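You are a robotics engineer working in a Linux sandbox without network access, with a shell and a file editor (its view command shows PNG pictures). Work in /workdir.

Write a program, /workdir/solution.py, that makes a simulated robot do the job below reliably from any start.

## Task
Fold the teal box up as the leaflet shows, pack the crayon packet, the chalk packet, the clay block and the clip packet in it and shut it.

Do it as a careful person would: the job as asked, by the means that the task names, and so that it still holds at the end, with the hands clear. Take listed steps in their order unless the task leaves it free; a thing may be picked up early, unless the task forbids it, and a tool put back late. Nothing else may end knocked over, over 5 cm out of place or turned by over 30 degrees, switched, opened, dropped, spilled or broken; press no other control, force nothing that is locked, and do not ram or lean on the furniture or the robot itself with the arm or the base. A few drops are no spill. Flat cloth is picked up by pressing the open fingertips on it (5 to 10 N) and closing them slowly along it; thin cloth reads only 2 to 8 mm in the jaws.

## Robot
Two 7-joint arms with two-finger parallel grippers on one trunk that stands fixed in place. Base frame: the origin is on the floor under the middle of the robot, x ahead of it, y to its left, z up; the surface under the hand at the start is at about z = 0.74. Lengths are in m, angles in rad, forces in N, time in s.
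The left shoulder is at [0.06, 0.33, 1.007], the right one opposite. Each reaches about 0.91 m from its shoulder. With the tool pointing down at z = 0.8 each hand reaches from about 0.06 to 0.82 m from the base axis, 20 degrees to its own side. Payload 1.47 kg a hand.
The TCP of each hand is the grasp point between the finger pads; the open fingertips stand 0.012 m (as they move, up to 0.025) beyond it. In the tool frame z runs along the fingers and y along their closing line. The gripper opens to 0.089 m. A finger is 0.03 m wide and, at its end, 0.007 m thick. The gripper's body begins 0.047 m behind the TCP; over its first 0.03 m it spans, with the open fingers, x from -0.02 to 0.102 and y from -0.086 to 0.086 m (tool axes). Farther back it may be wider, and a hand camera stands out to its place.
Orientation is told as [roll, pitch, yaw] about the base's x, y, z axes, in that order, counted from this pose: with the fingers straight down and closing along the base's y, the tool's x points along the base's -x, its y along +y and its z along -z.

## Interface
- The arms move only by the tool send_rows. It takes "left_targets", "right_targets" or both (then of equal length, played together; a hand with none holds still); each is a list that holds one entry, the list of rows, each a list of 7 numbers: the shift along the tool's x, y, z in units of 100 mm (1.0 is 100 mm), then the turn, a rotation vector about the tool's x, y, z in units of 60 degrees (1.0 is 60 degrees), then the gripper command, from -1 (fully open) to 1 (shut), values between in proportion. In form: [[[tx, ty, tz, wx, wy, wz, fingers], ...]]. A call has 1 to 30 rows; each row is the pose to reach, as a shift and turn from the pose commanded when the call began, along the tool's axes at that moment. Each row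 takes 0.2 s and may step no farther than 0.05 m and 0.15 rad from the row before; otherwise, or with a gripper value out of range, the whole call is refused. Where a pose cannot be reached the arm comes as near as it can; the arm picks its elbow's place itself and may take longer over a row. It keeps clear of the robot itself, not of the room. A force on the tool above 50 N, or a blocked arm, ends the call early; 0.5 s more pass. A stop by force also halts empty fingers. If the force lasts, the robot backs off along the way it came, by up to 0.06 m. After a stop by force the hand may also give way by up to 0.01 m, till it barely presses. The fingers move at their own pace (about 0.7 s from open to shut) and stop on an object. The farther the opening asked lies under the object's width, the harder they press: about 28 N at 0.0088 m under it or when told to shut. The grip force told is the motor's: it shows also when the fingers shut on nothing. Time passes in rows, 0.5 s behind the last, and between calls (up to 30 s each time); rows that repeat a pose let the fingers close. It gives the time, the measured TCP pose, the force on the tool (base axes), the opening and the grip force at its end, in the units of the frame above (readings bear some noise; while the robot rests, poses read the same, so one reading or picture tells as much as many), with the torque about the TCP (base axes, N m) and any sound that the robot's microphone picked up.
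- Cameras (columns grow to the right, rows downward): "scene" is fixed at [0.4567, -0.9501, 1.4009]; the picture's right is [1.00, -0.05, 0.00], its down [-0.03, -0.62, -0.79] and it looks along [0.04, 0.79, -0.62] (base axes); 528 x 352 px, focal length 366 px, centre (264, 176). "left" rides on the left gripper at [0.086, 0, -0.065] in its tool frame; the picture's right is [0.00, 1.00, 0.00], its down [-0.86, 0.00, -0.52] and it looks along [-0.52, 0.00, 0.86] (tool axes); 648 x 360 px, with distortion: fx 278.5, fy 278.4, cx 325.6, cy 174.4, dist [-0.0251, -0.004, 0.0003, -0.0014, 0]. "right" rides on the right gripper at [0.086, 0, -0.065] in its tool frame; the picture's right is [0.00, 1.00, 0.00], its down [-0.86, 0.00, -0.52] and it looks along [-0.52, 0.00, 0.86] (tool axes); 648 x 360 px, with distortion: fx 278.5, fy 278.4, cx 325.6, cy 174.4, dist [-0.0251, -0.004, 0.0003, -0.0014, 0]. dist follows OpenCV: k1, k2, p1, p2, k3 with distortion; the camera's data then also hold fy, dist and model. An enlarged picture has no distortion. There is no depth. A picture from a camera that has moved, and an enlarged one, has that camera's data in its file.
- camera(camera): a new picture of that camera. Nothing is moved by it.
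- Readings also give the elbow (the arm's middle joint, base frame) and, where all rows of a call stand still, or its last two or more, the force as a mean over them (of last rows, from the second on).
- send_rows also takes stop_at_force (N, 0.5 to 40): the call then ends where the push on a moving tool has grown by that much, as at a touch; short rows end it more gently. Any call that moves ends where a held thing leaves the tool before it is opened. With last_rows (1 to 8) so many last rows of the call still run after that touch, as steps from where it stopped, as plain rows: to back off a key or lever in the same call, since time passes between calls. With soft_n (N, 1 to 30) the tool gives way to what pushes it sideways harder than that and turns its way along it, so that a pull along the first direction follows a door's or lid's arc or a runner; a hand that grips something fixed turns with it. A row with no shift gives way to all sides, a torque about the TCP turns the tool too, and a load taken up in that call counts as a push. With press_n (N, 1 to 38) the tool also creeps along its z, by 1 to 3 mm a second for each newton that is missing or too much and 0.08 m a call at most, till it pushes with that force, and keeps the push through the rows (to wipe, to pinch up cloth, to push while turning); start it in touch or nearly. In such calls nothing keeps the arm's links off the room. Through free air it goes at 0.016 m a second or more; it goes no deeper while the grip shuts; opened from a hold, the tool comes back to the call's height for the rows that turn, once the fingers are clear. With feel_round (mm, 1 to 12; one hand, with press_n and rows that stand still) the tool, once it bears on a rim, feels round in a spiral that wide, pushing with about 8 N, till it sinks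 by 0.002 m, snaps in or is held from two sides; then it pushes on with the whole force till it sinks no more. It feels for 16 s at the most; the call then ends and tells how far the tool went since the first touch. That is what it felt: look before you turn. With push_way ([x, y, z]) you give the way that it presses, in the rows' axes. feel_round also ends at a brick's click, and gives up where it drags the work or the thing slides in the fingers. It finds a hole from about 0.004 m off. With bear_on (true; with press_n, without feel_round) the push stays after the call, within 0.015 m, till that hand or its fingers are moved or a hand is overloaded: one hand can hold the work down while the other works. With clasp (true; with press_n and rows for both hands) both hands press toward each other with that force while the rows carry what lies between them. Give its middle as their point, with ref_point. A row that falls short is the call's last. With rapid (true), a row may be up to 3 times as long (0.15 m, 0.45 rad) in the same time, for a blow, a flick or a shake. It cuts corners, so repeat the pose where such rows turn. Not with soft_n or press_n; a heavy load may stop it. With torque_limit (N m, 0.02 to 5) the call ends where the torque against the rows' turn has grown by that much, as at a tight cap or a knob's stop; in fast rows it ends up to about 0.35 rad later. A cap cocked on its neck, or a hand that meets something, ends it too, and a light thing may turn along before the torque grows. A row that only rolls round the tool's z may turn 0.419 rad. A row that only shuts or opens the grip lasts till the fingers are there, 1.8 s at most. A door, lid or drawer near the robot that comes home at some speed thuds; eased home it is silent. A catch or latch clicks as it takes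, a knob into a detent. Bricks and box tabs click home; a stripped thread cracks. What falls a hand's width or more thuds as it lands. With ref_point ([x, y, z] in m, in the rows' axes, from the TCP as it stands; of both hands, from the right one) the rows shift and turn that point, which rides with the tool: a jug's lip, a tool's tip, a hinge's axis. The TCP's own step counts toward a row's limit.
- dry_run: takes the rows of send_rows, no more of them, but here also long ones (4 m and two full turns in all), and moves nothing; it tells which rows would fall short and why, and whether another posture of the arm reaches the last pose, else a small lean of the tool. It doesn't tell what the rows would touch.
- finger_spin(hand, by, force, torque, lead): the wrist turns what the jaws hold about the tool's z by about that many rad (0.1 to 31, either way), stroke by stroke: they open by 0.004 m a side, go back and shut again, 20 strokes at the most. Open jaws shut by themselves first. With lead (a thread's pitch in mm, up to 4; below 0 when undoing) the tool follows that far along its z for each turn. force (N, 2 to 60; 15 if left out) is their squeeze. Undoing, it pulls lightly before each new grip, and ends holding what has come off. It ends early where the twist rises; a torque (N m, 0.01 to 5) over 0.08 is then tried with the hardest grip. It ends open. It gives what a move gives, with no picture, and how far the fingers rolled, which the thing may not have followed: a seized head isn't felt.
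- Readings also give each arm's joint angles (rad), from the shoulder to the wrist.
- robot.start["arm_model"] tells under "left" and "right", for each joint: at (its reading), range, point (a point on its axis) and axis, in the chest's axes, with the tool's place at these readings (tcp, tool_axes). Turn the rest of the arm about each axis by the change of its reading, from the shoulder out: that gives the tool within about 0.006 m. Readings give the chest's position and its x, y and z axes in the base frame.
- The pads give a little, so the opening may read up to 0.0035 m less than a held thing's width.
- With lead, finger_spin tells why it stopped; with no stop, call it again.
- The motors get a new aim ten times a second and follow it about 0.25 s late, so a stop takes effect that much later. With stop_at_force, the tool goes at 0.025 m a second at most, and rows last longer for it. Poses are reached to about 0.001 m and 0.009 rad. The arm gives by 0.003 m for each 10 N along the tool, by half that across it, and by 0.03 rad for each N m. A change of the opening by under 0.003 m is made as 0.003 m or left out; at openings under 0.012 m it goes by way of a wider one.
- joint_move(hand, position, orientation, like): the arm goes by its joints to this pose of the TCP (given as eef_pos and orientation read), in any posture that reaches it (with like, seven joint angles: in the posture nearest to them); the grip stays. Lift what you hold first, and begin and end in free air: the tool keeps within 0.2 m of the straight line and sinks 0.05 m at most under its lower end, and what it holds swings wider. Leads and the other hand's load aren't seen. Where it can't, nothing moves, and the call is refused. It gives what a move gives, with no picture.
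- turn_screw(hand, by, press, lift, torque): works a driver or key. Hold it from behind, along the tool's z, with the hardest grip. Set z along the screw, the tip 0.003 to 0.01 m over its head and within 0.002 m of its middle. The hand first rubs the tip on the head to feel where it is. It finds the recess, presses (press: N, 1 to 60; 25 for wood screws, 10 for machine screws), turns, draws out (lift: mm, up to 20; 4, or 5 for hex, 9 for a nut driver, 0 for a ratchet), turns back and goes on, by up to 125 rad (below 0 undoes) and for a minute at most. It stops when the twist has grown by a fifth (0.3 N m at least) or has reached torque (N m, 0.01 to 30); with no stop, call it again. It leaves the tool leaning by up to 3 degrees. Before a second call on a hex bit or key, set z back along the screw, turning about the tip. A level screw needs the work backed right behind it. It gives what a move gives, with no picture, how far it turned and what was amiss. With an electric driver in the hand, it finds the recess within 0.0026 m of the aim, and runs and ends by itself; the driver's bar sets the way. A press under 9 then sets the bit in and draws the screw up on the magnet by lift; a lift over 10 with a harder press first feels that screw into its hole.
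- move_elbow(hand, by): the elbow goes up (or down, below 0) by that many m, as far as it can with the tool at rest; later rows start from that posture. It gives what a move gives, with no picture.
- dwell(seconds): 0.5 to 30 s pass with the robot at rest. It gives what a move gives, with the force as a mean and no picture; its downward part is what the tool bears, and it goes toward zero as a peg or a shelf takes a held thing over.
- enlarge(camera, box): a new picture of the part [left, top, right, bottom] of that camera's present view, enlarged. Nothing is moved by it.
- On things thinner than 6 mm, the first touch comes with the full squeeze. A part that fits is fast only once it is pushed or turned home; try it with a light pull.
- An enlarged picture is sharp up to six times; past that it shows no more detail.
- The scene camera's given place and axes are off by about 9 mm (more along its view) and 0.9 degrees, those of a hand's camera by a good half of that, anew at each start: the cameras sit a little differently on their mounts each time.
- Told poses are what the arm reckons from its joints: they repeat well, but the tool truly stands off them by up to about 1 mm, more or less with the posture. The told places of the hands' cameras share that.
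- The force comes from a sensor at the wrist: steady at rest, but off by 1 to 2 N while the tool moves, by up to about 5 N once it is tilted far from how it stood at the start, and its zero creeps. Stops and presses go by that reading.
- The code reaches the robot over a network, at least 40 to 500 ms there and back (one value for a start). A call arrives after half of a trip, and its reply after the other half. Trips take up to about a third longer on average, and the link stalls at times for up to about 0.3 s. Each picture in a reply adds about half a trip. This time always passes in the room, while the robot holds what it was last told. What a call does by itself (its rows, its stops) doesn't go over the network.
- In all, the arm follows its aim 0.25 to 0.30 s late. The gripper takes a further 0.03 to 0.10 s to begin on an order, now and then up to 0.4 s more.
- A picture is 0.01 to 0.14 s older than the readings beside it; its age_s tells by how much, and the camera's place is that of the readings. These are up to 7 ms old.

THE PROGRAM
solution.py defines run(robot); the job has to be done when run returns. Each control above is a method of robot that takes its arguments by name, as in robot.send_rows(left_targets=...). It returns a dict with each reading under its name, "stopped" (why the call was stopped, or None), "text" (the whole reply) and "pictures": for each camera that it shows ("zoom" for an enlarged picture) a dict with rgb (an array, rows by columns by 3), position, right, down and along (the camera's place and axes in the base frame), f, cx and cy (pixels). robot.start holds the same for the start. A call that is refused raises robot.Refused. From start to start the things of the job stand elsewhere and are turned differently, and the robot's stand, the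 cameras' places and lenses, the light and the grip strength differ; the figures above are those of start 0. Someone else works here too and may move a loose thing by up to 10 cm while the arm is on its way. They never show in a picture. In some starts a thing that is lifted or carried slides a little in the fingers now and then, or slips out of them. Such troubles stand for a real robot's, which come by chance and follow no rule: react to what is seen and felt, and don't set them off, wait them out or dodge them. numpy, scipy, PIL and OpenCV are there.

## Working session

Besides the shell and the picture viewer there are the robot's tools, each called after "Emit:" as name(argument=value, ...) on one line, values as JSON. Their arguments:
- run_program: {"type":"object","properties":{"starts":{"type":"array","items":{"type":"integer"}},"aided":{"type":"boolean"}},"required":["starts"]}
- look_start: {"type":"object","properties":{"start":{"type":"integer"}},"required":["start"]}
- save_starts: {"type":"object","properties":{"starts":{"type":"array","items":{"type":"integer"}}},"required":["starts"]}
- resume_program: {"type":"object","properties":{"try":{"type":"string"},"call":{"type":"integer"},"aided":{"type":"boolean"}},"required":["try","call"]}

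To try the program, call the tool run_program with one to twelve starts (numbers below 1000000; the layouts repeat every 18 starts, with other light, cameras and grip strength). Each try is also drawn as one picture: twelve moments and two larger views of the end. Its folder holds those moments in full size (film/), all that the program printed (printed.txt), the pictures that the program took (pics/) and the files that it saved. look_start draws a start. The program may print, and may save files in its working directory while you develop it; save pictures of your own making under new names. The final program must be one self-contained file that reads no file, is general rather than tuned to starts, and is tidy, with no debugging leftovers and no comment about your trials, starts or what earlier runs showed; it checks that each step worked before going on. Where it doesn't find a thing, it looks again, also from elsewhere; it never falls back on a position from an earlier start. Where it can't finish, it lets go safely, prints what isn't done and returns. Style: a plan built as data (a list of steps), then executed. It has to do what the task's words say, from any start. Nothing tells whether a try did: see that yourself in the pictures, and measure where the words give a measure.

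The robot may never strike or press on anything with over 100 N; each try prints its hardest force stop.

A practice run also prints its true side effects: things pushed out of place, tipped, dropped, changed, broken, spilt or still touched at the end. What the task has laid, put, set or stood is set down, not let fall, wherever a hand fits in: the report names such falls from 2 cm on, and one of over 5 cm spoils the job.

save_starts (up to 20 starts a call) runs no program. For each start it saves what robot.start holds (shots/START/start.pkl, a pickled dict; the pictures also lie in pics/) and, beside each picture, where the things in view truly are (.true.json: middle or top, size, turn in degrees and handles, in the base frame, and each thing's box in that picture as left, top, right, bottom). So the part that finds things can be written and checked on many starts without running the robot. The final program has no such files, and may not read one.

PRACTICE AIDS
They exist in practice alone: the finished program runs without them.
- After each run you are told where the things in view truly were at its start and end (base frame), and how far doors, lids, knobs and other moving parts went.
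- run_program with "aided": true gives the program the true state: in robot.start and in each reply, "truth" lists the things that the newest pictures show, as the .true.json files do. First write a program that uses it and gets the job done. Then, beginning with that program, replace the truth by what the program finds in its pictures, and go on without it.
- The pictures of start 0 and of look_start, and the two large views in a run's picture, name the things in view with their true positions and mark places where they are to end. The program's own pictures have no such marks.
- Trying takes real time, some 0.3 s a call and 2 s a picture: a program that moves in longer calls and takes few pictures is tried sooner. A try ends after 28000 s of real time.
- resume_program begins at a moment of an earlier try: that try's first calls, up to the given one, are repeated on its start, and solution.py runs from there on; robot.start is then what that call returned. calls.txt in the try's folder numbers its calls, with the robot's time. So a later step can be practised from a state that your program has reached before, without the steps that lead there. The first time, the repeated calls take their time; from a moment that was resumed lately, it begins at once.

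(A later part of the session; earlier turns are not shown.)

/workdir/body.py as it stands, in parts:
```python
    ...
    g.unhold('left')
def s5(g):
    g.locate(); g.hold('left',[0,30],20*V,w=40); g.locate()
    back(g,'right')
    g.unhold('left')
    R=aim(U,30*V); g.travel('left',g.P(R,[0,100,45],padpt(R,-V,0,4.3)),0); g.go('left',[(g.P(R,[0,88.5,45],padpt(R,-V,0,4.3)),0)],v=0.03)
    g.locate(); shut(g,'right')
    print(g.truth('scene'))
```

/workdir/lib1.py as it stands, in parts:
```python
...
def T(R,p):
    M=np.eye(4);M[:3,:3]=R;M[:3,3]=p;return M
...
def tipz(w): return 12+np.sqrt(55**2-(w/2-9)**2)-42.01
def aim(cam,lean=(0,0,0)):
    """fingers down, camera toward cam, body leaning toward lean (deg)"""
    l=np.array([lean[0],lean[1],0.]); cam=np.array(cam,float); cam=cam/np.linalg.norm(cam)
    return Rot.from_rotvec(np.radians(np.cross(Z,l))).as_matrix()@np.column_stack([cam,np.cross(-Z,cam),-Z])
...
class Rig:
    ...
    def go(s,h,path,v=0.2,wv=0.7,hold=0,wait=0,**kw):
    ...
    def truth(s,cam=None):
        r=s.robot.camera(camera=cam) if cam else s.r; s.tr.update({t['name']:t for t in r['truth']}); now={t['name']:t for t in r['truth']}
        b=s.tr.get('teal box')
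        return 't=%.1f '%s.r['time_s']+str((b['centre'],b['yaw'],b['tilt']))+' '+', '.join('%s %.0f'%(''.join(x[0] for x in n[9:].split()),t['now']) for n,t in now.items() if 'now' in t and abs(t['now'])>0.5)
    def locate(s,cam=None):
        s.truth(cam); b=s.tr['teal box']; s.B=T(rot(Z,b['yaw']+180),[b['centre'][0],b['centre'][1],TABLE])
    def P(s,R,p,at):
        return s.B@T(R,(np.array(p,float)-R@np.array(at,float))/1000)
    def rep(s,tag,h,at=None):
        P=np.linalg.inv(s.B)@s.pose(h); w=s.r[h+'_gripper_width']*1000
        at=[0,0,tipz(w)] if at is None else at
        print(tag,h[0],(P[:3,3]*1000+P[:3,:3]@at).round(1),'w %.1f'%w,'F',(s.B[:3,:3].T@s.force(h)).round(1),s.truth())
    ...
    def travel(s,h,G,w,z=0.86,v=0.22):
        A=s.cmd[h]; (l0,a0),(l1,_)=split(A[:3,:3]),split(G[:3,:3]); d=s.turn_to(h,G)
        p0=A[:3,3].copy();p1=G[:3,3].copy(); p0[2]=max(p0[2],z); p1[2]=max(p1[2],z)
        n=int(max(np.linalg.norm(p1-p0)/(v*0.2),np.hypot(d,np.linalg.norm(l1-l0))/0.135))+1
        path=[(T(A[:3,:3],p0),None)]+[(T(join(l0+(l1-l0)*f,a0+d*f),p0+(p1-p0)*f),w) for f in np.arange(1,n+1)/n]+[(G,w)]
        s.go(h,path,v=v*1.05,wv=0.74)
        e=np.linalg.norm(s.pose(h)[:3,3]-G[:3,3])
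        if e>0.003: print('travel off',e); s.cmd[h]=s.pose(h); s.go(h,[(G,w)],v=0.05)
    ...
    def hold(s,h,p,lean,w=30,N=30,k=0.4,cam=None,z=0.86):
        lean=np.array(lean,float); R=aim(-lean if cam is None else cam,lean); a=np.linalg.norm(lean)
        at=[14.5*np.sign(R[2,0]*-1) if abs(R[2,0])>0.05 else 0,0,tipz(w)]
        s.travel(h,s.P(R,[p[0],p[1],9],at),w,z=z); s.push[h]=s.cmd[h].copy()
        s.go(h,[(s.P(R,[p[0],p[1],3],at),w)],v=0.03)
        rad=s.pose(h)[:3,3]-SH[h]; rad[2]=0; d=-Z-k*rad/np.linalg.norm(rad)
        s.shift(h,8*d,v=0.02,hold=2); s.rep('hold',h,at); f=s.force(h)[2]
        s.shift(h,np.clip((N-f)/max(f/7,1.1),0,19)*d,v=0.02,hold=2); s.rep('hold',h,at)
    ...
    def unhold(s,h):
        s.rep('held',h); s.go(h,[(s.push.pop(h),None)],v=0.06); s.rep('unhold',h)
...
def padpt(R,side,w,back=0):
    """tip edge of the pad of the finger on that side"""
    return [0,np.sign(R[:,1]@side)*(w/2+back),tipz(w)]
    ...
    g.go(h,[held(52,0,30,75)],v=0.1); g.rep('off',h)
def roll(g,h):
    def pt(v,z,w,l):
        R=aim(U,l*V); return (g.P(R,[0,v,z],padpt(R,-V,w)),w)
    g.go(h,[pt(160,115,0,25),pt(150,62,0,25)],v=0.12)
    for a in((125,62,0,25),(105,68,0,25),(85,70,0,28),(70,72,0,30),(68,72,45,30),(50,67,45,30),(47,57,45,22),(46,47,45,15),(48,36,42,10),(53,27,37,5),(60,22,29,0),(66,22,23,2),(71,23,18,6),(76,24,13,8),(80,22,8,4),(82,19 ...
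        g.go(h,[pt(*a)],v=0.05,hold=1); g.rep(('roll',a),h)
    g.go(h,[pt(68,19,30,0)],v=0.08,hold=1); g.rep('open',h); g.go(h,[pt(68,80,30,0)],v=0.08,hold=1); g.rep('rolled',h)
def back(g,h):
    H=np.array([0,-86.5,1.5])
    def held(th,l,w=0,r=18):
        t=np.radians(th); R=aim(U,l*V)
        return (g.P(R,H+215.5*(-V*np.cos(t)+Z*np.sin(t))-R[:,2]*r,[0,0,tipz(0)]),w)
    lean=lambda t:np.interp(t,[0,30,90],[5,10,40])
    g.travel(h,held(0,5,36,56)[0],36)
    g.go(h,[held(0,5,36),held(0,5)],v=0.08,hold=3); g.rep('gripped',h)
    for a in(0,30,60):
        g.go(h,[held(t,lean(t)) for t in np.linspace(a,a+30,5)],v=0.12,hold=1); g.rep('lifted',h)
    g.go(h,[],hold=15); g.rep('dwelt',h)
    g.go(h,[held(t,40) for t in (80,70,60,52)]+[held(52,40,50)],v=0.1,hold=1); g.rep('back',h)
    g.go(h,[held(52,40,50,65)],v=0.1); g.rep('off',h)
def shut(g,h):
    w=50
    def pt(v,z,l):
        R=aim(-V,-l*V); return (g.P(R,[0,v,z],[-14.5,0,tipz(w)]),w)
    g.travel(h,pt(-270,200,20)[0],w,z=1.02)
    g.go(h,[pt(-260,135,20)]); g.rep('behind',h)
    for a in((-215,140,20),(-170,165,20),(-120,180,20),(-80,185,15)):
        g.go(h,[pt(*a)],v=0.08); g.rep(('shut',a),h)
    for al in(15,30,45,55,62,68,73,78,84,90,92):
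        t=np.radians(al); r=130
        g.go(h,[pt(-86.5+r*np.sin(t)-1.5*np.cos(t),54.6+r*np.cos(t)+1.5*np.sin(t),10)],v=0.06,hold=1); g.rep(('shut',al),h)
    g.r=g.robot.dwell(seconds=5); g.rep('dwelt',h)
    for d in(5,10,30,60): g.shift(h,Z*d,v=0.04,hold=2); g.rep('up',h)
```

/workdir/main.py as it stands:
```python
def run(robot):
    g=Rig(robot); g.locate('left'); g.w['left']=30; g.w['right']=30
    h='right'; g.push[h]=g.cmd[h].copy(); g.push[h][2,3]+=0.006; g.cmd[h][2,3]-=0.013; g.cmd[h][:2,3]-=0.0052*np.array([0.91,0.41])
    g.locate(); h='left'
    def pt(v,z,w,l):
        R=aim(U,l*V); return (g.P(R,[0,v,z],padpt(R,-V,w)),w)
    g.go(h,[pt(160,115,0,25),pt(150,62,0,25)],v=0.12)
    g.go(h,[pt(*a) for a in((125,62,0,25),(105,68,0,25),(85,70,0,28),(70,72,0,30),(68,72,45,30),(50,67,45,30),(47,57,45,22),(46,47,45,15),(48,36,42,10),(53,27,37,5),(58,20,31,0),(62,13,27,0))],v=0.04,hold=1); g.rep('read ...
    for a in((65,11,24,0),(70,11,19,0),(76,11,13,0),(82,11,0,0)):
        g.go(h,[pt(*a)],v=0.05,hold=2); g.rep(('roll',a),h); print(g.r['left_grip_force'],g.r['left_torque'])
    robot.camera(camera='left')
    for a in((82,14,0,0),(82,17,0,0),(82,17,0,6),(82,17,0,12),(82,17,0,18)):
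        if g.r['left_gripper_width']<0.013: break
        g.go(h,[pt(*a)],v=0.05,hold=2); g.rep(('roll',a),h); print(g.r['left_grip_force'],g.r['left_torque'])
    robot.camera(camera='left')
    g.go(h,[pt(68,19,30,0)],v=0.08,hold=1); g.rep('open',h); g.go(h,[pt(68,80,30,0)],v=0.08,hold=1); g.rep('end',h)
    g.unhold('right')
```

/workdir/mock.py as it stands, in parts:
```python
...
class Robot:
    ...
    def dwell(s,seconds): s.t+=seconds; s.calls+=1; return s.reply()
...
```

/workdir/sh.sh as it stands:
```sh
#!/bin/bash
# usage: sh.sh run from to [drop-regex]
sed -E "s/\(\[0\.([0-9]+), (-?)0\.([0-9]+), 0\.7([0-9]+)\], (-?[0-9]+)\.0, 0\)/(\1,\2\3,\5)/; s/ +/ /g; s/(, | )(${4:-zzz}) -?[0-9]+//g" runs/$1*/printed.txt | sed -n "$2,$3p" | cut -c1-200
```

```bash
cd /workdir && ls runs/035_start9 runs/035_start9/pics runs/035_start9/film && tail -30 runs/035_start9/calls.txt && cat runs/035_start9/printed.txt | tail -30 | cut -c1-250
```

```text
runs/035_start9:
calls.txt
film
film.png
pics
printed.txt
solution.py

runs/035_start9/film:
00_219s.png
01_219s.png
02_232s.png
03_232s.png
04_232s.png
05_232s.png
06_245s.png
07_245s.png
08_245s.png
09_245s.png
10_245s.png
11_245s.png

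runs/035_start9/pics:
114_left.json
114_left.png
124_left.json
124_left.png
126_left.json
126_left.png
70 191.7 s send_rows
71 193.5 s send_rows
72 194.9 s send_rows
73 196.5 s send_rows
74 198.1 s send_rows
75 203.1 s send_rows
76 204.7 s send_rows
77 207.7 s send_rows
78 210.1 s send_rows
79 212.4 s send_rows
80 215.1 s send_rows
81 216.9 s send_rows
82 219.2 s send_rows
83 221.2 s send_rows
84 221.2 s camera
85 223.3 s send_rows
86 229.7 s send_rows
87 232.2 s send_rows
88 233.4 s send_rows
89 234.2 s send_rows
90 235.4 s send_rows
91 236.7 s send_rows
92 237.8 s send_rows
93 237.9 s camera
94 239.7 s send_rows
95 239.8 s camera
96 241.6 s send_rows
97 243.2 s send_rows
98 244.4 s send_rows
99 245.2 s send_rows
ready l [ 0.7 73.7 15.7] w 27.6 F [1. 1. 5.] t=229.7 ([0.515, -0.072, 0.741], 179.0, 0) iw 56, wt 98, fw 90, lfe 91, rfe 90, rbe 81, lbe 80, rs 90, ls 90
   >> stopped in row 3 (left hand): the held thing left the tool; the commanded pose is now the measured one
('roll', (65, 11, 24, 0)) l [ 0.8 76.6 13.5] w 22.0 F [-1.   5.   5.3] t=234.2 ([0.515, -0.072, 0.741], 179.0, 0) iw 74, fw 89, wt 89, lfe 90, rfe 90, rbe 81, lbe 80, rs 90, ls 90
19.3 [-0.5, 0.13, -0.08]
('roll', (70, 11, 19, 0)) l [ 0.8 76.8 13.5] w 22.0 F [0.7 1.  3.3] t=235.4 ([0.515, -0.072, 0.741], 179.0, 0) iw 74, fw 89, wt 89, lfe 90, rfe 90, rbe 81, lbe 80, rs 90, ls 90
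12.0 [-0.36, 0.08, -0.06]
('roll', (76, 11, 13, 0)) l [ 0.7 78.7 13.8] w 18.5 F [ 1.8 -2.   2.2] t=236.7 ([0.515, -0.072, 0.741], 179.0, 0) iw 88, fw 89, wt 80, lfe 90, rfe 90, rbe 81, lbe 80, rs 90, ls 90
25.0 [-0.56, 0.23, -0.03]
('roll', (82, 11, 0, 0)) l [ 0.8 79.5 13.9] w 16.8 F [0.1 1.2 4.8] t=237.8 ([0.515, -0.072, 0.741], 179.0, 0) iw 94, fw 89, wt 76, lfe 90, rfe 90, rbe 81, lbe 80, rs 90, ls 90
27.6 [-0.54, 0.14, 0.0]
('roll', (82, 14, 0, 0)) l [ 0.9 83.  14.1] w 9.1 F [1.3 2.1 1.5] t=239.7 ([0.515, -0.072, 0.741], 179.0, 0) iw 109, fw 90, wt 72, lfe 90, rfe 90, rbe 81, lbe 80, rs 90, ls 90
25.0 [-0.11, 0.02, -0.11]
open l [ 0.  82.4 19.4] w 30.4 F [ 0.1  0.9 -0.5] t=241.6 ([0.515, -0.072, 0.741], 179.0, 0) wt 77, iw 102, fw 90, rfe 90, lfe 90, rbe 81, lbe 80, rs 90, ls 90
end l [ 0.8 82.4 80.2] w 30.4 F [-0.1  0.9 -0.8] t=243.2 ([0.515, -0.072, 0.741], 179.0, 0) wt 78, iw 101, fw 90, rbe 81, lbe 80, lfe 90, rfe 90, rs 90, ls 90
held r [ -1.  -42.2   8.7] w 30.8 F [-4.1 -0.9 29.6] t=243.2 ([0.515, -0.072, 0.741], 179.0, 0) wt 78, iw 101, fw 90, rbe 81, lbe 80, lfe 90, rfe 90, rs 90, ls 90
   >> stopped in row 2 (right hand): the held thing left the tool; the commanded pose is now the measured one
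unhold r [ -2.  -42.   14.4] w 28.7 F [0.2 0.3 0.4] t=245.2 ([0.515, -0.072, 0.741], 179.0, 0) wt 78, iw 101, fw 90, rbe 81, lbe 80, lfe 90, rfe 90, rs 90, ls 90
```

View /workdir/start0/pics/000_scene.png

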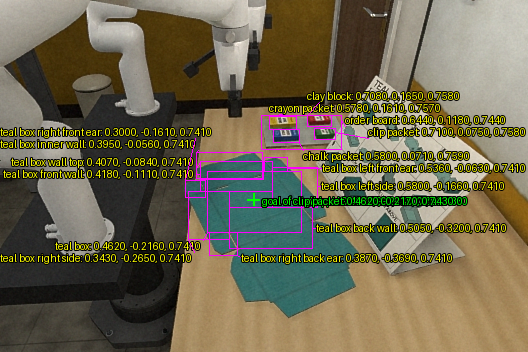

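View /workdir/runs/035_start9/film/11_245s.png

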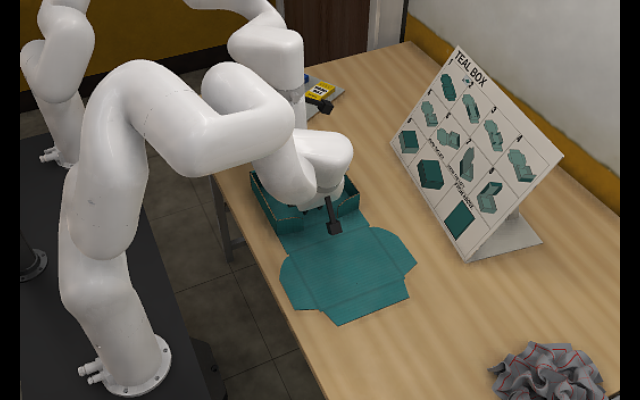

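View /workdir/runs/035_start9/pics/126_left.png

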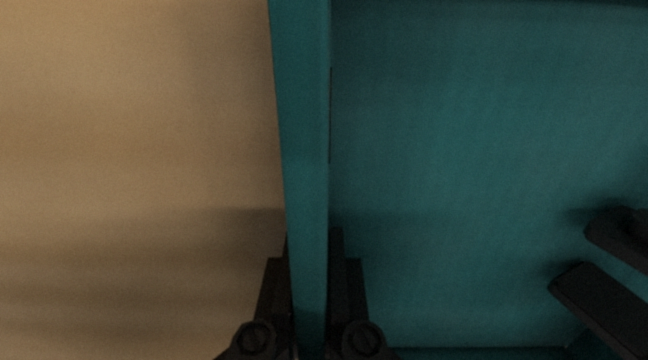

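```bash
cd /workdir && head -5 runs/035_start9/calls.txt; wc -l runs/035_start9/calls.txt; cat runs/035_start9/pics/126_left.json; ls shots/9/pics; cat shots/9/pics/000_scene.true.json | head -c 3000
```

```text
1 0.1 s camera
2 5.4 s send_rows
3 9.4 s send_rows
4 10.3 s send_rows
5 12.0 s send_rows
99 runs/035_start9/calls.txt
{"position": [0.6036, 0.0086, 0.8445], "right": [-0.0191, -0.9998, -0.0076], "down": [-0.856, 0.0125, 0.5169], "along": [-0.5168, 0.0165, -0.856], "f": 278.5, "cx": 325.6, "cy": 174.4, "fy": 278.4, "dist": [-0.0251, -0.004, 0.0003, -0.0014, 0], "model": "radial", "age_s": 0.026}000_left.json
000_left.png
000_left.true.json
000_right.json
000_right.png
000_right.true.json
000_scene.json
000_scene.png
000_scene.true.json
{"time_s": 0.0, "things": [{"name": "teal box", "centre": [0.515, -0.069, 0.741], "size": [0.203, 0.173, 0.003], "yaw": 179.0, "tilt": 0, "foot_top_z": [0.74, 0.743], "box": [204, 145, 298, 208]}, {"name": "crayon packet", "centre": [0.727, 0.292, 0.757], "size": [0.052, 0.09, 0.016], "yaw": 118.0, "tilt": 0, "foot_top_z": [0.749, 0.765], "box": [262, 72, 278, 92]}, {"name": "teal box inside", "top": [0.515, -0.071, 0.743], "size": [0.176, 0.136], "yaw": 179.0}, {"name": "chalk packet", "centre": [0.686, 0.371, 0.759], "size": [0.044, 0.082, 0.02], "yaw": 118.0, "tilt": 0, "foot_top_z": [0.749, 0.769]}, {"name": "clay block", "centre": [0.612, 0.231, 0.758], "size": [0.04, 0.075, 0.018], "yaw": 118.0, "tilt": 0, "foot_top_z": [0.749, 0.767], "box": [226, 97, 248, 111]}, {"name": "clip packet", "centre": [0.57, 0.311, 0.758], "size": [0.04, 0.06, 0.018], "yaw": 118.0, "tilt": 0, "foot_top_z": [0.749, 0.767], "box": [206, 82, 227, 99]}, {"name": "teal box back wall", "centre": [0.512, -0.182, 0.741], "moves": "turns", "axis": [-1.0,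 0.03, 0.0], "pivot": [0.513, -0.156, 0.741], "now": -0.0, "shut_open": [90.0, 0.0], "box": [226, 184, 307, 223]}, {"name": "teal box right side", "centre": [0.387, -0.066, 0.741], "moves": "turns", "axis": [0.03, 1.0, 0.0], "pivot": [0.413, -0.066, 0.741], "now": 0.0, "shut_open": [90.0, 0.0], "box": [186, 165, 226, 214]}, {"name": "teal box right back ear", "centre": [0.384, -0.178, 0.741], "handles": [[0.388, -0.201, 0.741]], "moves": "turns", "axis": [-1.0, 0.03, 0.0], "pivot": [0.384, -0.149, 0.741], "now": 0.0, "shut_open": [90.0, 0.0], "box": [207, 207, 233, 229]}, {"name": "teal box front wall", "centre": [0.518, 0.044, 0.741], "moves": "turns", "axis": [1.0, -0.03, 0.0], "pivot": [0.517, 0.017, 0.741], "now": -0.0, "shut_open": [90.0, 0.0], "box": [197, 134, 271, 165]}, {"name": "teal box left side", "centre": [0.643, -0.072, 0.741], "moves": "turns", "axis": [-0.03, -1.0, 0.0], "pivot": [0.616, -0.072, 0.741], "now": 0.0, "shut_open": [90.0, 0.0], "box": [271, 140, 315, 183]}, {"name": "teal box left back ear", "centre": [0.64, -0.185, 0.741], "handles": [[0.629, -0.207, 0.741]], "moves": "turns", "axis": [-1.0, 0.03, 0.0], "pivot": [0.641, -0.156, 0.741], "now": 0.0, "shut_open": [90.0, 0.0], "box": [298, 178, 322, 198]}, {"name": "teal box wall top", "centre": [0.519, 0.074, 0.741], "moves": "turns", "axis": [1.0, -0.03, 0.0], "pivot": [0.518, 0.07, 0.741], "now": -0.0, "shut_open": [90.0, 0.0], "box": [198, 133, 262, 152]}, {"name": "order board", "centre": [0.649, 0.301, 0.744], "size": [0.18, 0.27, 0.009], "yaw": 118.0, "tilt": 0, "foot_top_z": [0.74, 0.749], "box": [192, 72, 286, 121]}, {"name": "teal box right front ear", "centre": [0.39, 0.047, 0.741], "handles": [[0.395, 0.069, 0.741]], "moves": "turns", "axis": [1.0, -0.03, 0.0], "pivot": [0.388, 0.017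, 0.741], "now": -0.0, "shut_open": [90.0, 0.0], "box": [182, 152, 203, 171]}, {"name": "teal box lid", "centre": [0.509, -0.29, 0.741], "moves": "turns
```

```bash
cd /workdir && python3 - <<'E'
s=open('lib1.py').read()
a=s.index("def roll(g,h):"); 
new='''def roll(g,h):
    def pt(v,z,w,l):
        R=aim(U,l*V); return (g.P(R,[0,v,z],padpt(R,-V,w)),w)
    g.go(h,[pt(160,115,0,25),pt(150,62,0,25)],v=0.12)
    g.go(h,[pt(*a) for a in((125,62,0,25),(105,68,0,25),(85,70,0,28),(70,72,0,30),(68,72,45,30),(50,67,45,30),(47,57,45,22),(46,47,45,15),(48,36,42,10),(53,27,37,5),(58,20,31,0),(62,13,27,0))],v=0.04,hold=1); g.rep('ready',h)
    for a in((65,11,24,0),(70,11,19,0),(76,11,13,0),(82,11,0,0),(82,14,0,0),(82,17,0,0)):
        if g.r['left_gripper_width']<0.013: break
        g.go(h,[pt(*a)],v=0.05,hold=2); g.rep(('roll',a),h)
    g.go(h,[pt(68,19,30,0)],v=0.08,hold=1); g.rep('open',h); g.go(h,[pt(68,80,30,0)],v=0.08,hold=1); g.rep('rolled',h)
def back(g,h):
    H=np.array([0,-86.5,1.5])
    def held(th,l,w=0,r=18):
        t=np.radians(th); R=aim(U,l*V)
        return (g.P(R,H+215.5*(-V*np.cos(t)+Z*np.sin(t))-R[:,2]*r,[0,0,tipz(0)]),w)
    lean=lambda t:np.interp(t,[0,30,70],[8,30,55])
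    g.travel(h,held(0,8,36,56)[0],36)
    g.go(h,[held(0,8,36),held(0,8)],v=0.08,hold=3); g.rep('gripped',h)
    g.go(h,[held(t,lean(t)) for t in np.linspace(0,70,11)],v=0.12,hold=1); g.rep('lifted',h)
    g.go(h,[held(t,lean(t)) for t in (60,50,40,32)]+[held(32,31,50)],v=0.1,hold=1); g.rep('back',h)
    g.go(h,[held(32,31,50,65)],v=0.1); g.rep('off',h)
def lidpt(g,th,w=50,out=0,d=28):
    l=np.interp(th,[0,120,180],[25,25,8]); R=aim(-V,-l*V)
    a=np.radians(min(th,90)); t=np.radians(th); e=lambda t:-V*np.cos(t)+Z*np.sin(t)
    edge=np.array([0,-86.5,1.5])+53.1*e(a)+162.5*e(t)+1.5*e(t-np.pi/2)
    p=edge+R[:,2]*d if th<90-l else edge-e(t)*d
    return (g.P(R,p+out*e(t-np.pi/2),[-14.5,0,tipz(w)]),w)
def swing(g,h):
    G=lidpt(g,17)[0]; G[:3,3]-=g.B[:3,1]*0.035
    g.travel(h,G,50,z=0.95); g.rep('behind',h)
    for a in(17,47,77,107):
        g.go(h,[lidpt(g,t) for t in np.linspace(a,min(a+30,120),5)],v=0.12,hold=1); g.rep(('swing',a+30),h)
    g.go(h,[],hold=20); g.rep('dwelt',h)
    g.go(h,[lidpt(g,t) for t in np.linspace(120,40,12)],v=0.15,hold=1); g.rep('back',h)
SLOT={'crayon packet':(-37,31),'chalk packet':(-42,-38),'clay block':(43,-38),'clip packet':(48,31)}
def pack(g,h,name):
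    g.truth('scene'); t=g.tr[name]; W,L,Hh=np.array(t['size'])*1000
    a=np.radians(t['yaw']); d=np.array([-np.sin(a),np.cos(a),0]); c=np.array(t['centre'])
    if d@[1,-0.3,0]<0: d=-d
    def at(z): return T(aim(d),[c[0],c[1],0.749+(z+tipz(W))/1000])
    g.travel(h,at(50),W+22,z=0.88); g.go(h,[(at(4),None)],v=0.08); g.go(h,[(None,W-9)],hold=3); g.rep('gripped',h); print(g.r[h+'_grip_force'])
    g.go(h,[(at(40),None)],v=0.1,hold=2); g.rep('lifted',h)
    u,v=SLOT[name]; P=lambda z:g.P(aim(U),[u,v,3+z],[0,0,tipz(W)])
    g.travel(h,P(70),W-9,z=0.86); g.go(h,[(P(12),None)],v=0.08); g.go(h,[(P(4),None)],v=0.04,hold=1); g.rep('down',h)
    g.go(h,[(None,W+7)],hold=2); g.go(h,[(P(70),None)],v=0.1); g.rep('placed',h); print(g.tr[name])
def shut(g,h):
    for a,b in((40,90),(90,110),(110,130),(130,145),(145,155),(155,160),(160,165),(165,170),(170,175),(175,180),(180,182)):
        g.go(h,[lidpt(g,t) for t in np.linspace(a,b,int((b-a)/6)+2)[1:]],v=0.1,hold=2); g.rep(('shut',b),h)
    g.r=g.robot.dwell(seconds=5); g.rep('dwelt',h)
    for b in(178,175,170,160,145): g.go(h,[lidpt(g,b)],v=0.05,hold=2); g.rep(('up',b),h)
'''
open('lib1.py','w').write(s[:a]+new)
s=open('body.py').read()
a=s.index('def s5(g):')
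open('body.py','w').write(s[:a]+'''def s5(g):
    g.locate(); g.hold('left',[0,30],22*V,w=40); g.locate()
    back(g,'right'); g.locate(); swing(g,'right')
    g.unhold('left')
def s6(g):
    g.locate()
    for n in SLOT: pack(g,'left',n)
def s7(g):
    g.locate()
    R=aim(U,30*V); g.travel('left',g.P(R,[0,100,40],padpt(R,-V,0,4.3)),0); g.go('left',[(g.P(R,[0,89,40],padpt(R,-V,0,4.3)),0)],v=0.03); g.rep('backstop','left')
    g.locate(); shut(g,'right')
    print(g.truth('scene'))
''')
open('main.py','w').write('''def run(robot):
    g=Rig(robot); g.locate('left'); g.w['left']=30; g.w['right']=30
    for s in(s4,s5,s6,s7): s(g)
''')
E
cat lib1.py body.py main.py > solution.py && python3 mock.py 9 | grep -E "MOCK|==|OFF|off " | head -40
```

```text
   MOCK call 5 t=18 {'left stretched': -0.636}
   MOCK call 11 t=29 {'hands': 13.957}
   MOCK call 13 t=34 {'hands': 17.716}
   MOCK call 15 t=42 {'hands': 17.716}
   MOCK call 25 t=60 {'hands': 15.85}
   MOCK call 27 t=65 {'hands': 18.31}
   MOCK call 29 t=73 {'hands': 18.31}
   MOCK call 40 t=97 {'hands': 16.224}
   MOCK call 42 t=109 {'hands': 16.224}
   MOCK call 50 t=126 {'hands': 5.866}
off r [  -0.  -234.9  172.8] w 50.0 F [0. 0. 0.] t=129.8 ([0.515, -0.069, 0.741], 179.0, 0) 
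   MOCK call 57 t=143 {'hands': 15.307}
   MOCK call 58 t=148 {'hands': 15.307}
   MOCK call 59 t=151 {'hands': 15.307}
   MOCK call 112 t=234 {'hands': 12.444}
   MOCK call 113 t=235 {'hands': 10.122}
   MOCK call 115 t=242 {'hands': 15.917}
== start 9 calls 120 t 248
```

```bash
cd /workdir && python3 - <<'E'
s=open('lib1.py').read()
s=s.replace("lean=lambda t:np.interp(t,[0,30,70],[8,30,55])","lean=lambda t:np.interp(t,[0,30,62],[8,30,45])").replace("np.linspace(0,70,11)","np.linspace(0,62,11)").replace("for t in (60,50,40,32)]+[held(32,31,50)]","for t in (50,40,30)]+[held(30,30,50)]").replace("held(32,31,50,65)","held(30,30,50,65)")
open('lib1.py','w').write(s)
E
cat lib1.py body.py main.py > solution.py && python3 mock.py 9 | grep -E "MOCK|==|OFF|off " | sed -n 9,14p
```

```text
   MOCK call 42 t=109 {'hands': 16.224}
off r [   0.  -239.8  167. ] w 50.0 F [0. 0. 0.] t=127.6 ([0.515, -0.069, 0.741], 179.0, 0) 
   MOCK call 57 t=141 {'hands': 15.307}
   MOCK call 58 t=146 {'hands': 15.307}
   MOCK call 59 t=149 {'hands': 15.307}
   MOCK call 112 t=232 {'hands': 12.444}
```

Emit:
resume_program(try="035_start9", call=99, aided=true)

```text
start 9: the program ran to its end; ended at 505 s after 124 calls; force stops 2, the hardest at 61 N; side effects: art box lid is still touched; picture: runs/036_start9/film.png
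truly, at the start (base frame, m): teal box middle [0.515, -0.069, 0.741], turned 179.0 degrees; crayon packet middle [0.727, 0.292, 0.757], turned 118.0 degrees; teal box inside top [0.515, -0.071, 0.743], turned 179.0 degrees; chalk packet middle [0.686, 0.371, 0.759], turned 118.0 degrees; clay block middle [0.612, 0.231, 0.758], turned 118.0 degrees; clip packet middle [0.57, 0.311, 0.758], turned 118.0 degrees; teal box back wall middle [0.512, -0.182, 0.741], turned to -0.0 degrees (shut 90.0, open 0.0); teal box right side middle [0.387, -0.066, 0.741], turned to 0.0 degrees (shut 90.0, open 0.0); teal box right back ear middle [0.384, -0.178, 0.741], turned to 0.0 degrees (shut 90.0, open 0.0); teal box front wall middle [0.518, 0.044, 0.741], turned to -0.0 degrees (shut 90.0, open 0.0); teal box left side middle [0.643, -0.072, 0.741], turned to 0.0 degrees (shut 90.0, open 0.0); teal box left back ear middle [0.64, -0.185, 0.741], turned to 0.0 degrees (shut 90.0, open 0.0); teal box wall top middle [0.519, 0.074, 0.741], turned to -0.0 degrees (shut 90.0, open 0.0); order board middle [0.649, 0.301, 0.744], turned 118.0 degrees; teal box right front ear middle [0.39, 0.047, 0.741], turned to -0.0 degrees (shut 90.0, open 0.0); teal box lid middle [0.509, -0.29, 0.741], turned to 0.0 degrees (shut 90.0, open 0.0)
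truly, at the end (base frame, m): teal box middle [0.519, -0.069, 0.741], turned -180.0 degrees; teal box inside top [0.519, -0.071, 0.743], turned -180.0 degrees; clay block middle [0.562, -0.108, 0.752], turned 90.0 degrees; teal box wall top middle [0.518, 0.015, 0.795], turned to 82.5 degrees (shut 90.0, open 0.0); teal box front wall middle [0.518, 0.018, 0.768], turned to 89.5 degrees (shut 90.0, open 0.0); teal box inner wall middle [0.518, 0.011, 0.769], turned to 96.7 degrees (shut 90.0, open 0.0); teal box lid middle [0.519, -0.093, 0.838], turned to 63.6 degrees (shut 90.0, open 0.0); teal box lid flap middle [0.518, -0.011, 0.865], turned to 83.6 degrees (shut 90.0, open 0.0); teal box left front ear middle [0.591, 0.015, 0.769], turned to 89.6 degrees (shut 90.0, open 0.0); teal box right lid wing middle [0.421, -0.079, 0.823], turned to 86.9 degrees (shut 90.0, open 0.0); teal box left lid wing middle [0.616, -0.079, 0.823], turned to 88.7 degrees (shut 90.0, open 0.0); teal box back wall middle [0.519, -0.159, 0.768], turned to 83.5 degrees (shut 90.0, open 0.0); teal box left side middle [0.621, -0.069, 0.768], turned to 88.9 degrees (shut 90.0, open 0.0); teal box right side middle [0.417, -0.069, 0.768], turned to 88.9 degrees (shut 90.0, open 0.0); teal box right back ear middle [0.446, -0.153, 0.769], turned to 89.1 degrees (shut 90.0, open 0.0); teal box left back ear middle [0.592, -0.152, 0.769], turned to 89.1 degrees (shut 90.0, open 0.0)
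truly, parts that move: teal box back wall turns from 90 (shut) to 0 (open) degrees: -0 at the start, -0.1 to 90.5 on the way, 83.5 at the end; teal box right side turns from 90 (shut) to 0 (open) degrees: 0 at the start, 0 to 90.1 on the way, 88.9 at the end; teal box right back ear turns from 90 (shut) to 0 (open) degrees: 0 at the start, 0 to 89.1 on the way, 89.1 at the end; teal box front wall turns from 90 (shut) to 0 (open) degrees: -0 at the start, -0 to 90.5 on the way, 89.5 at the end; teal box left side turns from 90 (shut) to 0 (open) degrees: 0 at the start, 0 to 90.2 on the way, 88.9 at the end; teal box left back ear turns from 90 (shut) to 0 (open) degrees: 0 at the start, 0 to 89.1 on the way, 89.1 at the end; teal box wall top turns from 90 (shut) to 0 (open) degrees: -0 at the start, -0 to 97.7 on the way, 82.5 at the end; teal box right front ear turns from 90 (shut) to 0 (open) degrees: -0 at the start, -0 to 90.1 on the way, 89.6 at the end
, bw 90
('shut', 165) r [ 0.2 29.  88.5] w 50.0 F [ 0.  -0.4  2.2] t=484.4 ([0.515, -0.068, 0.741], -180.0, 0) wt 79, fw 90, iw 100, l 75, lfe 90, rfe 90, rlw 87, rs 89, ls 89, bw 90
('shut', 170) r [ 2.3 30.3 87.9] w 51.1 F [-4.4 -7.2 20. ] t=486.1 ([0.516, -0.067, 0.741], -180.0, 0) wt 80, fw 90, iw 100, l 75, lfe 90, rfe 90, rlw 87, ls 89, rs 89, bw 90
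('shut', 175) r [ 4.5 31.6 87.8] w 52.5 F [ -9.2 -12.7  38.6] t=487.8 ([0.518, -0.066, 0.741], -180.0, 0) wt 80, fw 89, iw 99, l 75, rfe 90, lfe 90, rlw 87, ls 89, rs 89, bw 90
   >> stopped in row 2 (right hand): the force on the tool passed its limit at 61 N (the readings are from after the stop); the commanded pose is now the measured one
('shut', 180) r [ 7.1 31.2 88.2] w 47.9 F [-0.6 -3.4  6.8] t=488.8 ([0.518, -0.066, 0.741], -180.0, 0) wt 80, fw 90, iw 99, l 75, lfe 90, rfe 90, rlw 87, ls 89, rs 89, bw 90
   >> heard: click, click | stopped in row 3 (right hand): the force on the tool passed its limit at 58 N (the readings are from after the stop); the commanded pose is now the measured one
('shut', 182) r [ 9.1 34.2 88.2] w 46.9 F [-1.8 -3.9  9. ] t=489.9 ([0.52, -0.063, 0.741], -180.0, 0) wt 80, fw 90, iw 99, l 75, rfe 90, lfe 90, rlw 87, ls 89, rs 89, bw 90
dwelt r [ 9.1 34.4 88.2] w 46.9 F [-1.8 -3.2  8.7] t=495.5 ([0.52, -0.063, 0.741], -180.0, 0) wt 80, fw 90, iw 99, l 75, rfe 90, lfe 90, rlw 87, ls 89, rs 89, bw 90
('up', 178) r [ 9.  32.  71.3] w 51.4 F [ 1.4 -7.4 24.2] t=498.1 ([0.52, -0.066, 0.741], -180.0, 0) wt 82, fw 90, iw 97, l 85, rfe 90, lfe 90, rlw 88, ls 89, rs 89, bw 87
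('up', 175) r [ 7.7 30.  72.5] w 51.1 F [ 3.6 -7.4 16.7] t=499.3 ([0.519, -0.068, 0.741], -180.0, 0) wt 82, fw 90, iw 97, l 84, rfe 90, lfe 90, rlw 88, ls 89, rs 89, bw 87
('up', 170) r [ 3.3 30.1 78. ] w 50.4 F [ 2.  -2.9  8.6] t=500.7 ([0.519, -0.068, 0.741], -180.0, 0) wt 82, fw 90, iw 97, l 81, rfe 90, lfe 90, rlw 88, rs 89, ls 89, bw 88
   >> stopped in row 3 (right hand): the held thing left the tool; the commanded pose is now the measured one
('up', 160) r [-0.2 25.3 98.9] w 49.7 F [0.2 0.2 1.1] t=503.1 ([0.519, -0.069, 0.741], -180.0, 0) wt 82, fw 90, iw 97, l 75, lfe 90, rfe 90, rlw 87, rs 89, ls 89, bw 86
('up', 145) r [ -0.1   9.  128.5] w 49.7 F [0.2 0.1 0.8] t=504.9 ([0.519, -0.069, 0.741], -180.0, 0) wt 82, fw 90, iw 97, l 64, lfe 90, rfe 90, rlw 87, bw 84, ls 89, rs 89
t=504.9 ([0.519, -0.069, 0.741], -180.0, 0) wt 82, fw 90, iw 97, l 64, lfe 90, rfe 90, rlw 87, bw 84, ls 89, rs 89, rbe 89, lbe 89
```

```bash
cd /workdir && ./sh.sh 036 1 200 'lfe|rfe|wt|iw|fw'
```

```text
hold l [ 49.8 -194.9 3.2] w 30.4 F [ 1.3 -1.4 9. ] t=254.3 (515,-072,179) lbe 80, rbe 81, ls 90, rs 90
OFF left 0.025356309986475617
hold l [ 48.9 -194.3 2.9] w 30.1 F [ 0.9 -4.1 24.6] t=256.4 (515,-072,179) lbe 80, rbe 81, ls 89, rs 90
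at edge r [-139.9 -214.5 0.9] w 45.1 F [-5. 1.9 6.6] t=259.7 (515,-072,179) lbe 80, rbe 81, ls 89, rs 90
prised r [-127. -214.9 26.8] w 46.5 F [-12. 0.4 3.4] t=263.9 (516,-071,180) rlw 35, lbe 80, rbe 81, ls 89, rs 90
let go r [-144.6 -215.1 20.1] w 44.1 F [0.2 0.2 0.2] t=265.1 (516,-071,180) rlw 12, lbe 80, rbe 81, ls 89, rs 90
over r [ -70.7 -261.6 16.6] w 29.7 F [-1.4 0.4 5.9] t=269.3 (516,-069,-179) rlw 147, lbe 80, rbe 81, ls 89, rs 90
dwelt r [ -70.7 -261.7 16.3] w 29.7 F [-1.1 0.4 5.6] t=274.9 (516,-069,-179) rlw 147, lbe 80, rbe 81, ls 89, rs 90
back r [-106.6 -262. 73.7] w 29.7 F [ 0.2 -0.1 0. ] t=277.7 (516,-069,-179) rlw 86, lbe 80, rbe 81, ls 89, rs 90
held l [ 45.3 -208.2 8.8] w 31.1 F [ 2.6 2.2 24.2] t=279.5 (516,-069,-179) lbe 80, rlw 86, rbe 81, ls 89, rs 90
 >> stopped in row 3 (left hand): the held thing left the tool; the commanded pose is now the measured one
unhold l [ 41.2 -212.9 14.7] w 29.7 F [ 0.2 0.8 -0.5] t=281.5 (516,-071,-179) lbe 80, rlw 86, rbe 81, ls 89, rs 90
hold l [ -45.6 -195. 3.2] w 29.7 F [ 1.4 -0.9 8.4] t=287.0 (515,-07,-179) rlw 86, rbe 81, lbe 80, rs 90, ls 89
OFF left 0.027306702831746375
hold l [ -46.2 -195. 2.7] w 31.1 F [ 2.2 -2.7 27.1] t=289.0 (515,-07,-179) rlw 86, rbe 81, lbe 80, rs 90, ls 89
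at edge r [ 140.8 -214.8 2.1] w 44.4 F [ 6.2 0.4 -0.1] t=294.6 (515,-07,-179) llw 2, rlw 86, rbe 81, lbe 80, rs 90, ls 89
prised r [ 123.7 -215.6 33. ] w 44.8 F [8.5 0.3 2.3] t=298.8 (514,-07,-180) llw 44, rlw 86, rbe 81, lbe 80, rs 90, ls 89
let go r [ 144.5 -214.7 19.4] w 43.7 F [0.3 0.3 0.1] t=300.0 (514,-07,-180) llw 18, rlw 86, rbe 81, lbe 80, rs 90, ls 89
over r [ 72.6 -262.4 17.4] w 29.7 F [ 1.2 -0.1 4.9] t=304.2 (514,-07,-180) llw 151, rlw 86, rbe 81, lbe 80, rs 90, ls 89
dwelt r [ 72.3 -262.4 17. ] w 29.7 F [ 1. -0.1 4.6] t=309.8 (514,-07,-180) llw 152, rlw 86, rbe 81, lbe 80, rs 90, ls 89
back r [ 106.6 -261.5 73.9] w 29.7 F [-0.1 0. 0.2] t=312.6 (514,-07,-180) rlw 86, llw 89, rbe 81, lbe 80, rs 90, ls 89
held l [ -43.3 -207.3 9.4] w 31.1 F [-1. 0.4 28.6] t=316.0 (514,-07,-180) rlw 86, rbe 81, llw 89, lbe 80, rs 90, ls 89
 >> stopped in row 3 (left hand): the held thing left the tool; the commanded pose is now the measured one
unhold l [ -40. -208.2 15.2] w 29.7 F [ 0.3 1.2 -0.4] t=318.1 (514,-069,-180) rlw 86, rbe 81, llw 89, lbe 80, rs 90, ls 89
hold l [ 0.3 -185.3 4.2] w 0.0 F [0.2 0.8 9. ] t=324.1 (514,-07,-180) rlw 86, llw 89, rbe 81, lbe 80, rs 90, ls 89
OFF left 0.026624508790459567
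hold l [ 0.4 -185.3 3.9] w 0.0 F [ 1.6 -1.5 24.6] t=326.1 (514,-07,-180) rlw 86, llw 89, rbe 81, lbe 80, rs 90, ls 89
at edge r [ 0.1 -347.4 1.2] w 44.4 F [ 0.8 -5.1 0.8] t=329.7 (514,-07,-180) rlw 86, llw 89, rbe 81, lbe 80, rs 90, ls 89
prised r [ -0.3 -331.7 31.8] w 45.5 F [-0.9 -9.9 4.3] t=333.9 (514,-068,-180) lf 44, rlw 86, llw 89, rbe 81, lbe 80, rs 90, ls 89
let go r [ 0.1 -351.1 20.6] w 43.7 F [0.4 0.3 0.3] t=335.1 (514,-068,-180) lf 18, rlw 86, llw 89, rbe 81, lbe 80, rs 90, ls 89
over r [ 0.8 -273.4 8.8] w 19.6 F [-0.4 -1.1 4.3] t=339.1 (514,-068,-180) lf 171, rlw 86, llw 89, rbe 81, lbe 80, rs 90, ls 89
dwelt r [ 0.9 -273.3 8.4] w 19.6 F [-0.2 -1.2 4. ] t=347.6 (514,-068,-180) lf 172, rlw 86, llw 89, rbe 81, lbe 80, rs 90, ls 89
back r [ -0.5 -311.3 75.2] w 19.6 F [0.2 0. 0.3] t=350.9 (514,-068,-180) lf 99, rlw 86, llw 89, rbe 81, lbe 80, rs 90, ls 89
held l [ 0.1 -185.3 3.6] w 0.0 F [-0.2 2.6 26.2] t=350.9 (514,-068,-180) lf 99, rlw 86, llw 89, rbe 81, lbe 80, rs 90, ls 89
unhold l [ -0.7 -186.9 8.6] w 0.0 F [0.3 0.7 0.1] t=352.1 (514,-068,-180) lf 99, rlw 86, llw 89, rbe 81, lbe 80, rs 90, ls 89
hold l [-0.6 29.9 3. ] w 40.9 F [ 0.9 0.8 11.2] t=358.3 (514,-068,-180), lf 99, rs 90, ls 89, rbe 81, lbe 80
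hold l [-1.9 29.8 2.5] w 41.6 F [-0.3 2.7 27.6] t=360.7 (514,-068,-180), lf 99, rs 90, ls 89, rbe 81, lbe 80
gripped r [ -0.8 -300.1 18.7] w 3.2 F [-1.4 -2. 1.2] t=365.3 (514,-068,-180) lf 98, rs 90, ls 89, rlw 86, llw 89
lifted r [ -1.1 -175. 202.5] w 2.8 F [-0.8 0.9 -4.1] t=368.3 (515,-068,-180) lf 68, rs 89, l 17, ls 88, bw 50, rbe 86
back r [ -0.1 -263.8 126. ] w 50.0 F [ 0. -0.2 0.3] t=371.1 (515,-068,-180), lf 86, rs 89, ls 89, l 6, rbe 81, rlw 86
off r [ -0.2 -239.8 166.4] w 50.0 F [ 0. -0.2 0. ] t=372.3 (515,-068,-180), rs 89, ls 89, lf 86, rbe 81, lbe 80, bw 13
behind r [ 0.2 -330.1 32. ] w 50.0 F [ 0.3 -0.3 0.9] t=376.8 (515,-068,-180), lf 86, rs 89, ls 89, l 6, rbe 81, lbe 80
('swing', 47) r [ -0.3 -235.9 126.2] w 50.0 F [ 0.4 -1.3 0.3] t=379.6 (515,-068,-180) lf 86, l 25, rs 88, ls 88, rlw 86, llw 89
('swing', 77) r [ -0.2 -143. 178.1] w 50.4 F [-0.2 -0.9 0.2] t=382.3 (515,-068,-180) lf 86, l 22, rs 89, ls 89, bw 62, rlw 86
('swing', 107) r [ 0. -61.9 177.4] w 50.4 F [ 0.4 -0.7 0.4] t=384.3 (515,-068,-180), lf 86, l 22, rs 89, ls 89, bw 87, rlw 86
('swing', 137) r [ 2.6 -41.7 168.7] w 51.1 F [ -0.8 -12.8 6.6] t=386.9 (515,-068,-180), lf 86, l 26, rs 89, ls 89, bw 90, llw 89
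dwelt r [ 2.1 -40.8 168.3] w 51.1 F [ -0.9 -12.6 6.5] t=391.5 (515,-068,-180), lf 86, l 26, rs 89, ls 89, bw 90, llw 89
 >> stopped in row 4 (right hand): the held thing left the tool; the commanded pose is now the measured one
back r [ -0.3 -254.1 107.9] w 50.0 F [0.2 0.2 0.5] t=397.8 (516,-067,-180), lf 86, l 10, rs 89, ls 89, rbe 85, bw 41
held l [-4.1 15.3 8.4] w 42.0 F [-1.6 3. 31.7] t=397.8 (516,-067,-180), lf 86, l 10, rs 89, ls 89, rbe 85, bw 41
 >> stopped in row 3 (left hand): the held thing left the tool; the commanded pose is now the measured one
unhold l [-1.2 17. 14.3] w 38.8 F [ 0.3 0.9 -0.9] t=400.0 (516,-067,-180), lf 86, l 10, rs 89, ls 89, rbe 85, bw 41
gripped l [211.6 358.2 12.7] w 52.2 F [-0.2 0.2 -0.4] t=407.9 (516,-067,-180) l 10, rlw 86, bw 41, rbe 85, lbe 85, rs 89, ls 89
22.9
lifted l [211.6 359. 48.7] w 52.2 F [-0.2 0.6 -1.2] t=409.3 (516,-067,-180) l 10, rlw 86, bw 41, rbe 85, lbe 85, rs 89, ls 89
down l [-37.2 30.9 7.5] w 52.2 F [-0.1 0.6 -1. ] t=415.1 (516,-067,-180), rs 89, l 10, rbe 85, rlw 86, ls 89, bw 41
placed l [-36.9 31.3 74.3] w 59.2 F [ 0.4 0.7 -0.6] t=417.9 (515,-065,-180), l 10, rs 89, rbe 85, rlw 86, ls 89, bw 41
{'name': 'crayon packet', 'centre': [0.479, -0.034, 0.751], 'size': [0.052, 0.09, 0.016], 'yaw': 90.0, 'tilt': 0, 'foot_top_z': [0.743, 0.759]}
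gripped l [170.5 437.5 13.1] w 44.1 F [ 0.4 1. -0.8] t=424.6 (515,-065,-180) l 10, rlw 86, bw 41, rbe 85, lbe 85, rs 89, ls 89
22.1
lifted l [170.8 437.3 48.6] w 44.1 F [-0.4 0.9 -1.4] t=426.1 (515,-065,-180) l 10, rlw 86, bw 41, rbe 85, lbe 85, rs 89, ls 89
down l [-41.7 -37.5 6.8] w 44.1 F [-0.2 0.7 -1.2] t=433.0 (516,-065,-180) rbe 85, rs 89, bw 41, l 10, lbe 85, rlw 86, ls 89
placed l [-41.7 -37.4 73.9] w 51.1 F [-0.5 0.8 -1.1] t=435.9 (516,-065,-180) rbe 85, l 10, rs 89, bw 41, rlw 86, lbe 85, ls 89
{'name': 'chalk packet', 'centre': [0.474, -0.104, 0.753], 'size': [0.044, 0.082, 0.02], 'yaw': 90.0, 'tilt': 0, 'foot_top_z': [0.743, 0.763]}
gripped l [ 96.1 298.3 12.3] w 39.9 F [-0. 0.7 -0.9] t=442.1 (516,-065,-180) l 10, rlw 86, bw 41, rbe 85, lbe 85
23.2
lifted l [ 96.2 298.7 47.9] w 39.9 F [-0.2 1. -1.1] t=443.5 (516,-065,-180) l 10, rlw 86, bw 41, rbe 85, lbe 85
down l [ 43.2 -37.5 6.8] w 39.9 F [ 0.1 1. -1.5] t=449.0 (516,-065,-180) lbe 85, ls 89, bw 40, l 10, rbe 85, rlw 86, rs 89
placed l [ 43. -37.7 74. ] w 47.3 F [-0.2 0.8 -0.7] t=452.6 (516,-065,-180) lbe 85, l 10, ls 89, bw 40, rlw 86, rbe 85, rs 89
{'name': 'clay block', 'centre': [0.559, -0.104, 0.752], 'size': [0.04, 0.075, 0.018], 'yaw': 90.0, 'tilt': 0, 'foot_top_z': [0.743, 0.761]}
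gripped l [ 55.1 377.9 13.1] w 39.9 F [-0.2 0.9 -1. ] t=458.9 (516,-065,-180) l 10, rlw 86, bw 40, rbe 85, lbe 85, rs 89
27.0
lifted l [ 54.5 378. 49. ] w 39.9 F [-0.1 1.1 -1. ] t=460.4 (516,-065,-180) l 10, rlw 86, bw 40, rbe 85, lbe 85, rs 89
down l [48. 31. 7.4] w 39.9 F [ 0. 1.2 -0.6] t=465.7 (516,-065,-180), ls 89, l 10, lbe 85, rlw 86, bw 40
placed l [48.2 31.3 73.6] w 46.9 F [ 0. 1.2 -1. ] t=468.5 (516,-065,-180), l 10, ls 89, lbe 85, rlw 86, bw 40
{'name': 'clip packet', 'centre': [0.564, -0.036, 0.752], 'size': [0.04, 0.06, 0.018], 'yaw': 90.0, 'tilt': 0, 'foot_top_z': [0.743, 0.761]}
backstop l [ 0.5 93.7 37.6] w 0.0 F [ 0.2 2.2 -0.6] t=471.6 (516,-067,-180), l 10, rlw 86, ls 89, rs 89, bw 40
('shut', 90) r [ -0.1 -100.6 183.1] w 50.0 F [ 0.2 -0.1 0.6] t=475.2 (516,-067,-180), l 16, rlw 86, ls 89, rs 89, bw 79
('shut', 110) r [ -0.3 -54.5 174.9] w 50.0 F [ 0.7 -0.5 0.7] t=477.0 (516,-067,-180), l 20, rlw 86, ls 89, rs 89, bw 90
('shut', 130) r [ -0.2 -13.7 153.2] w 50.0 F [ 0.5 -0.5 1.2] t=478.8 (516,-068,-180), l 40, rlw 86, ls 89, rs 89, bw 90
('shut', 145) r [ 0. 9.7 128.5] w 50.0 F [ 0.4 -0.1 1.3] t=480.5 (515,-068,-180), l 55, rlw 87, ls 89, bw 90, rs 89
('shut', 155) r [ -0.4 20.9 108.6] w 50.0 F [ 0.8 -0.6 1.2] t=481.9 (515,-068,-180), l 65, rlw 87, rs 89, bw 90, ls 89
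('shut', 160) r [ 0.2 25.9 98.7] w 50.0 F [-0.2 -0.1 1.2] t=483.1 (515,-068,-180), l 70, rlw 87, rs 89, ls 89, bw 90
('shut', 165) r [ 0.2 29. 88.5] w 50.0 F [ 0. -0.4 2.2] t=484.4 (515,-068,-180), l 75, rlw 87, rs 89, ls 89, bw 90
('shut', 170) r [ 2.3 30.3 87.9] w 51.1 F [-4.4 -7.2 20. ] t=486.1 (516,-067,-180), l 75, rlw 87, ls 89, rs 89, bw 90
('shut', 175) r [ 4.5 31.6 87.8] w 52.5 F [ -9.2 -12.7 38.6] t=487.8 (518,-066,-180), l 75, rlw 87, ls 89, rs 89, bw 90
 >> stopped in row 2 (right hand): the force on the tool passed its limit at 61 N (the readings are from after the stop); the commanded pose is now the measured one
('shut', 180) r [ 7.1 31.2 88.2] w 47.9 F [-0.6 -3.4 6.8] t=488.8 (518,-066,-180), l 75, rlw 87, ls 89, rs 89, bw 90
 >> heard: click, click | stopped in row 3 (right hand): the force on the tool passed its limit at 58 N (the readings are from after the stop); the commanded pose is now the measured one
('shut', 182) r [ 9.1 34.2 88.2] w 46.9 F [-1.8 -3.9 9. ] t=489.9 (52,-063,-180), l 75, rlw 87, ls 89, rs 89, bw 90
dwelt r [ 9.1 34.4 88.2] w 46.9 F [-1.8 -3.2 8.7] t=495.5 (52,-063,-180), l 75, rlw 87, ls 89, rs 89, bw 90
('up', 178) r [ 9. 32. 71.3] w 51.4 F [ 1.4 -7.4 24.2] t=498.1 (52,-066,-180), l 85, rlw 88, ls 89, rs 89, bw 87
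('up', 175) r [ 7.7 30. 72.5] w 51.1 F [ 3.6 -7.4 16.7] t=499.3 (519,-068,-180), l 84, rlw 88, ls 89, rs 89, bw 87
('up', 170) r [ 3.3 30.1 78. ] w 50.4 F [ 2. -2.9 8.6] t=500.7 (519,-068,-180), l 81, rlw 88, rs 89, ls 89, bw 88
 >> stopped in row 3 (right hand): the held thing left the tool; the commanded pose is now the measured one
('up', 160) r [-0.2 25.3 98.9] w 49.7 F [0.2 0.2 1.1] t=503.1 (519,-069,-180), l 75, rlw 87, rs 89, ls 89, bw 86
('up', 145) r [ -0.1 9. 128.5] w 49.7 F [0.2 0.1 0.8] t=504.9 (519,-069,-180), l 64, rlw 87, bw 84, ls 89, rs 89
t=504.9 (519,-069,-180), l 64, rlw 87, bw 84, ls 89, rs 89, rbe 89, lbe 89
```

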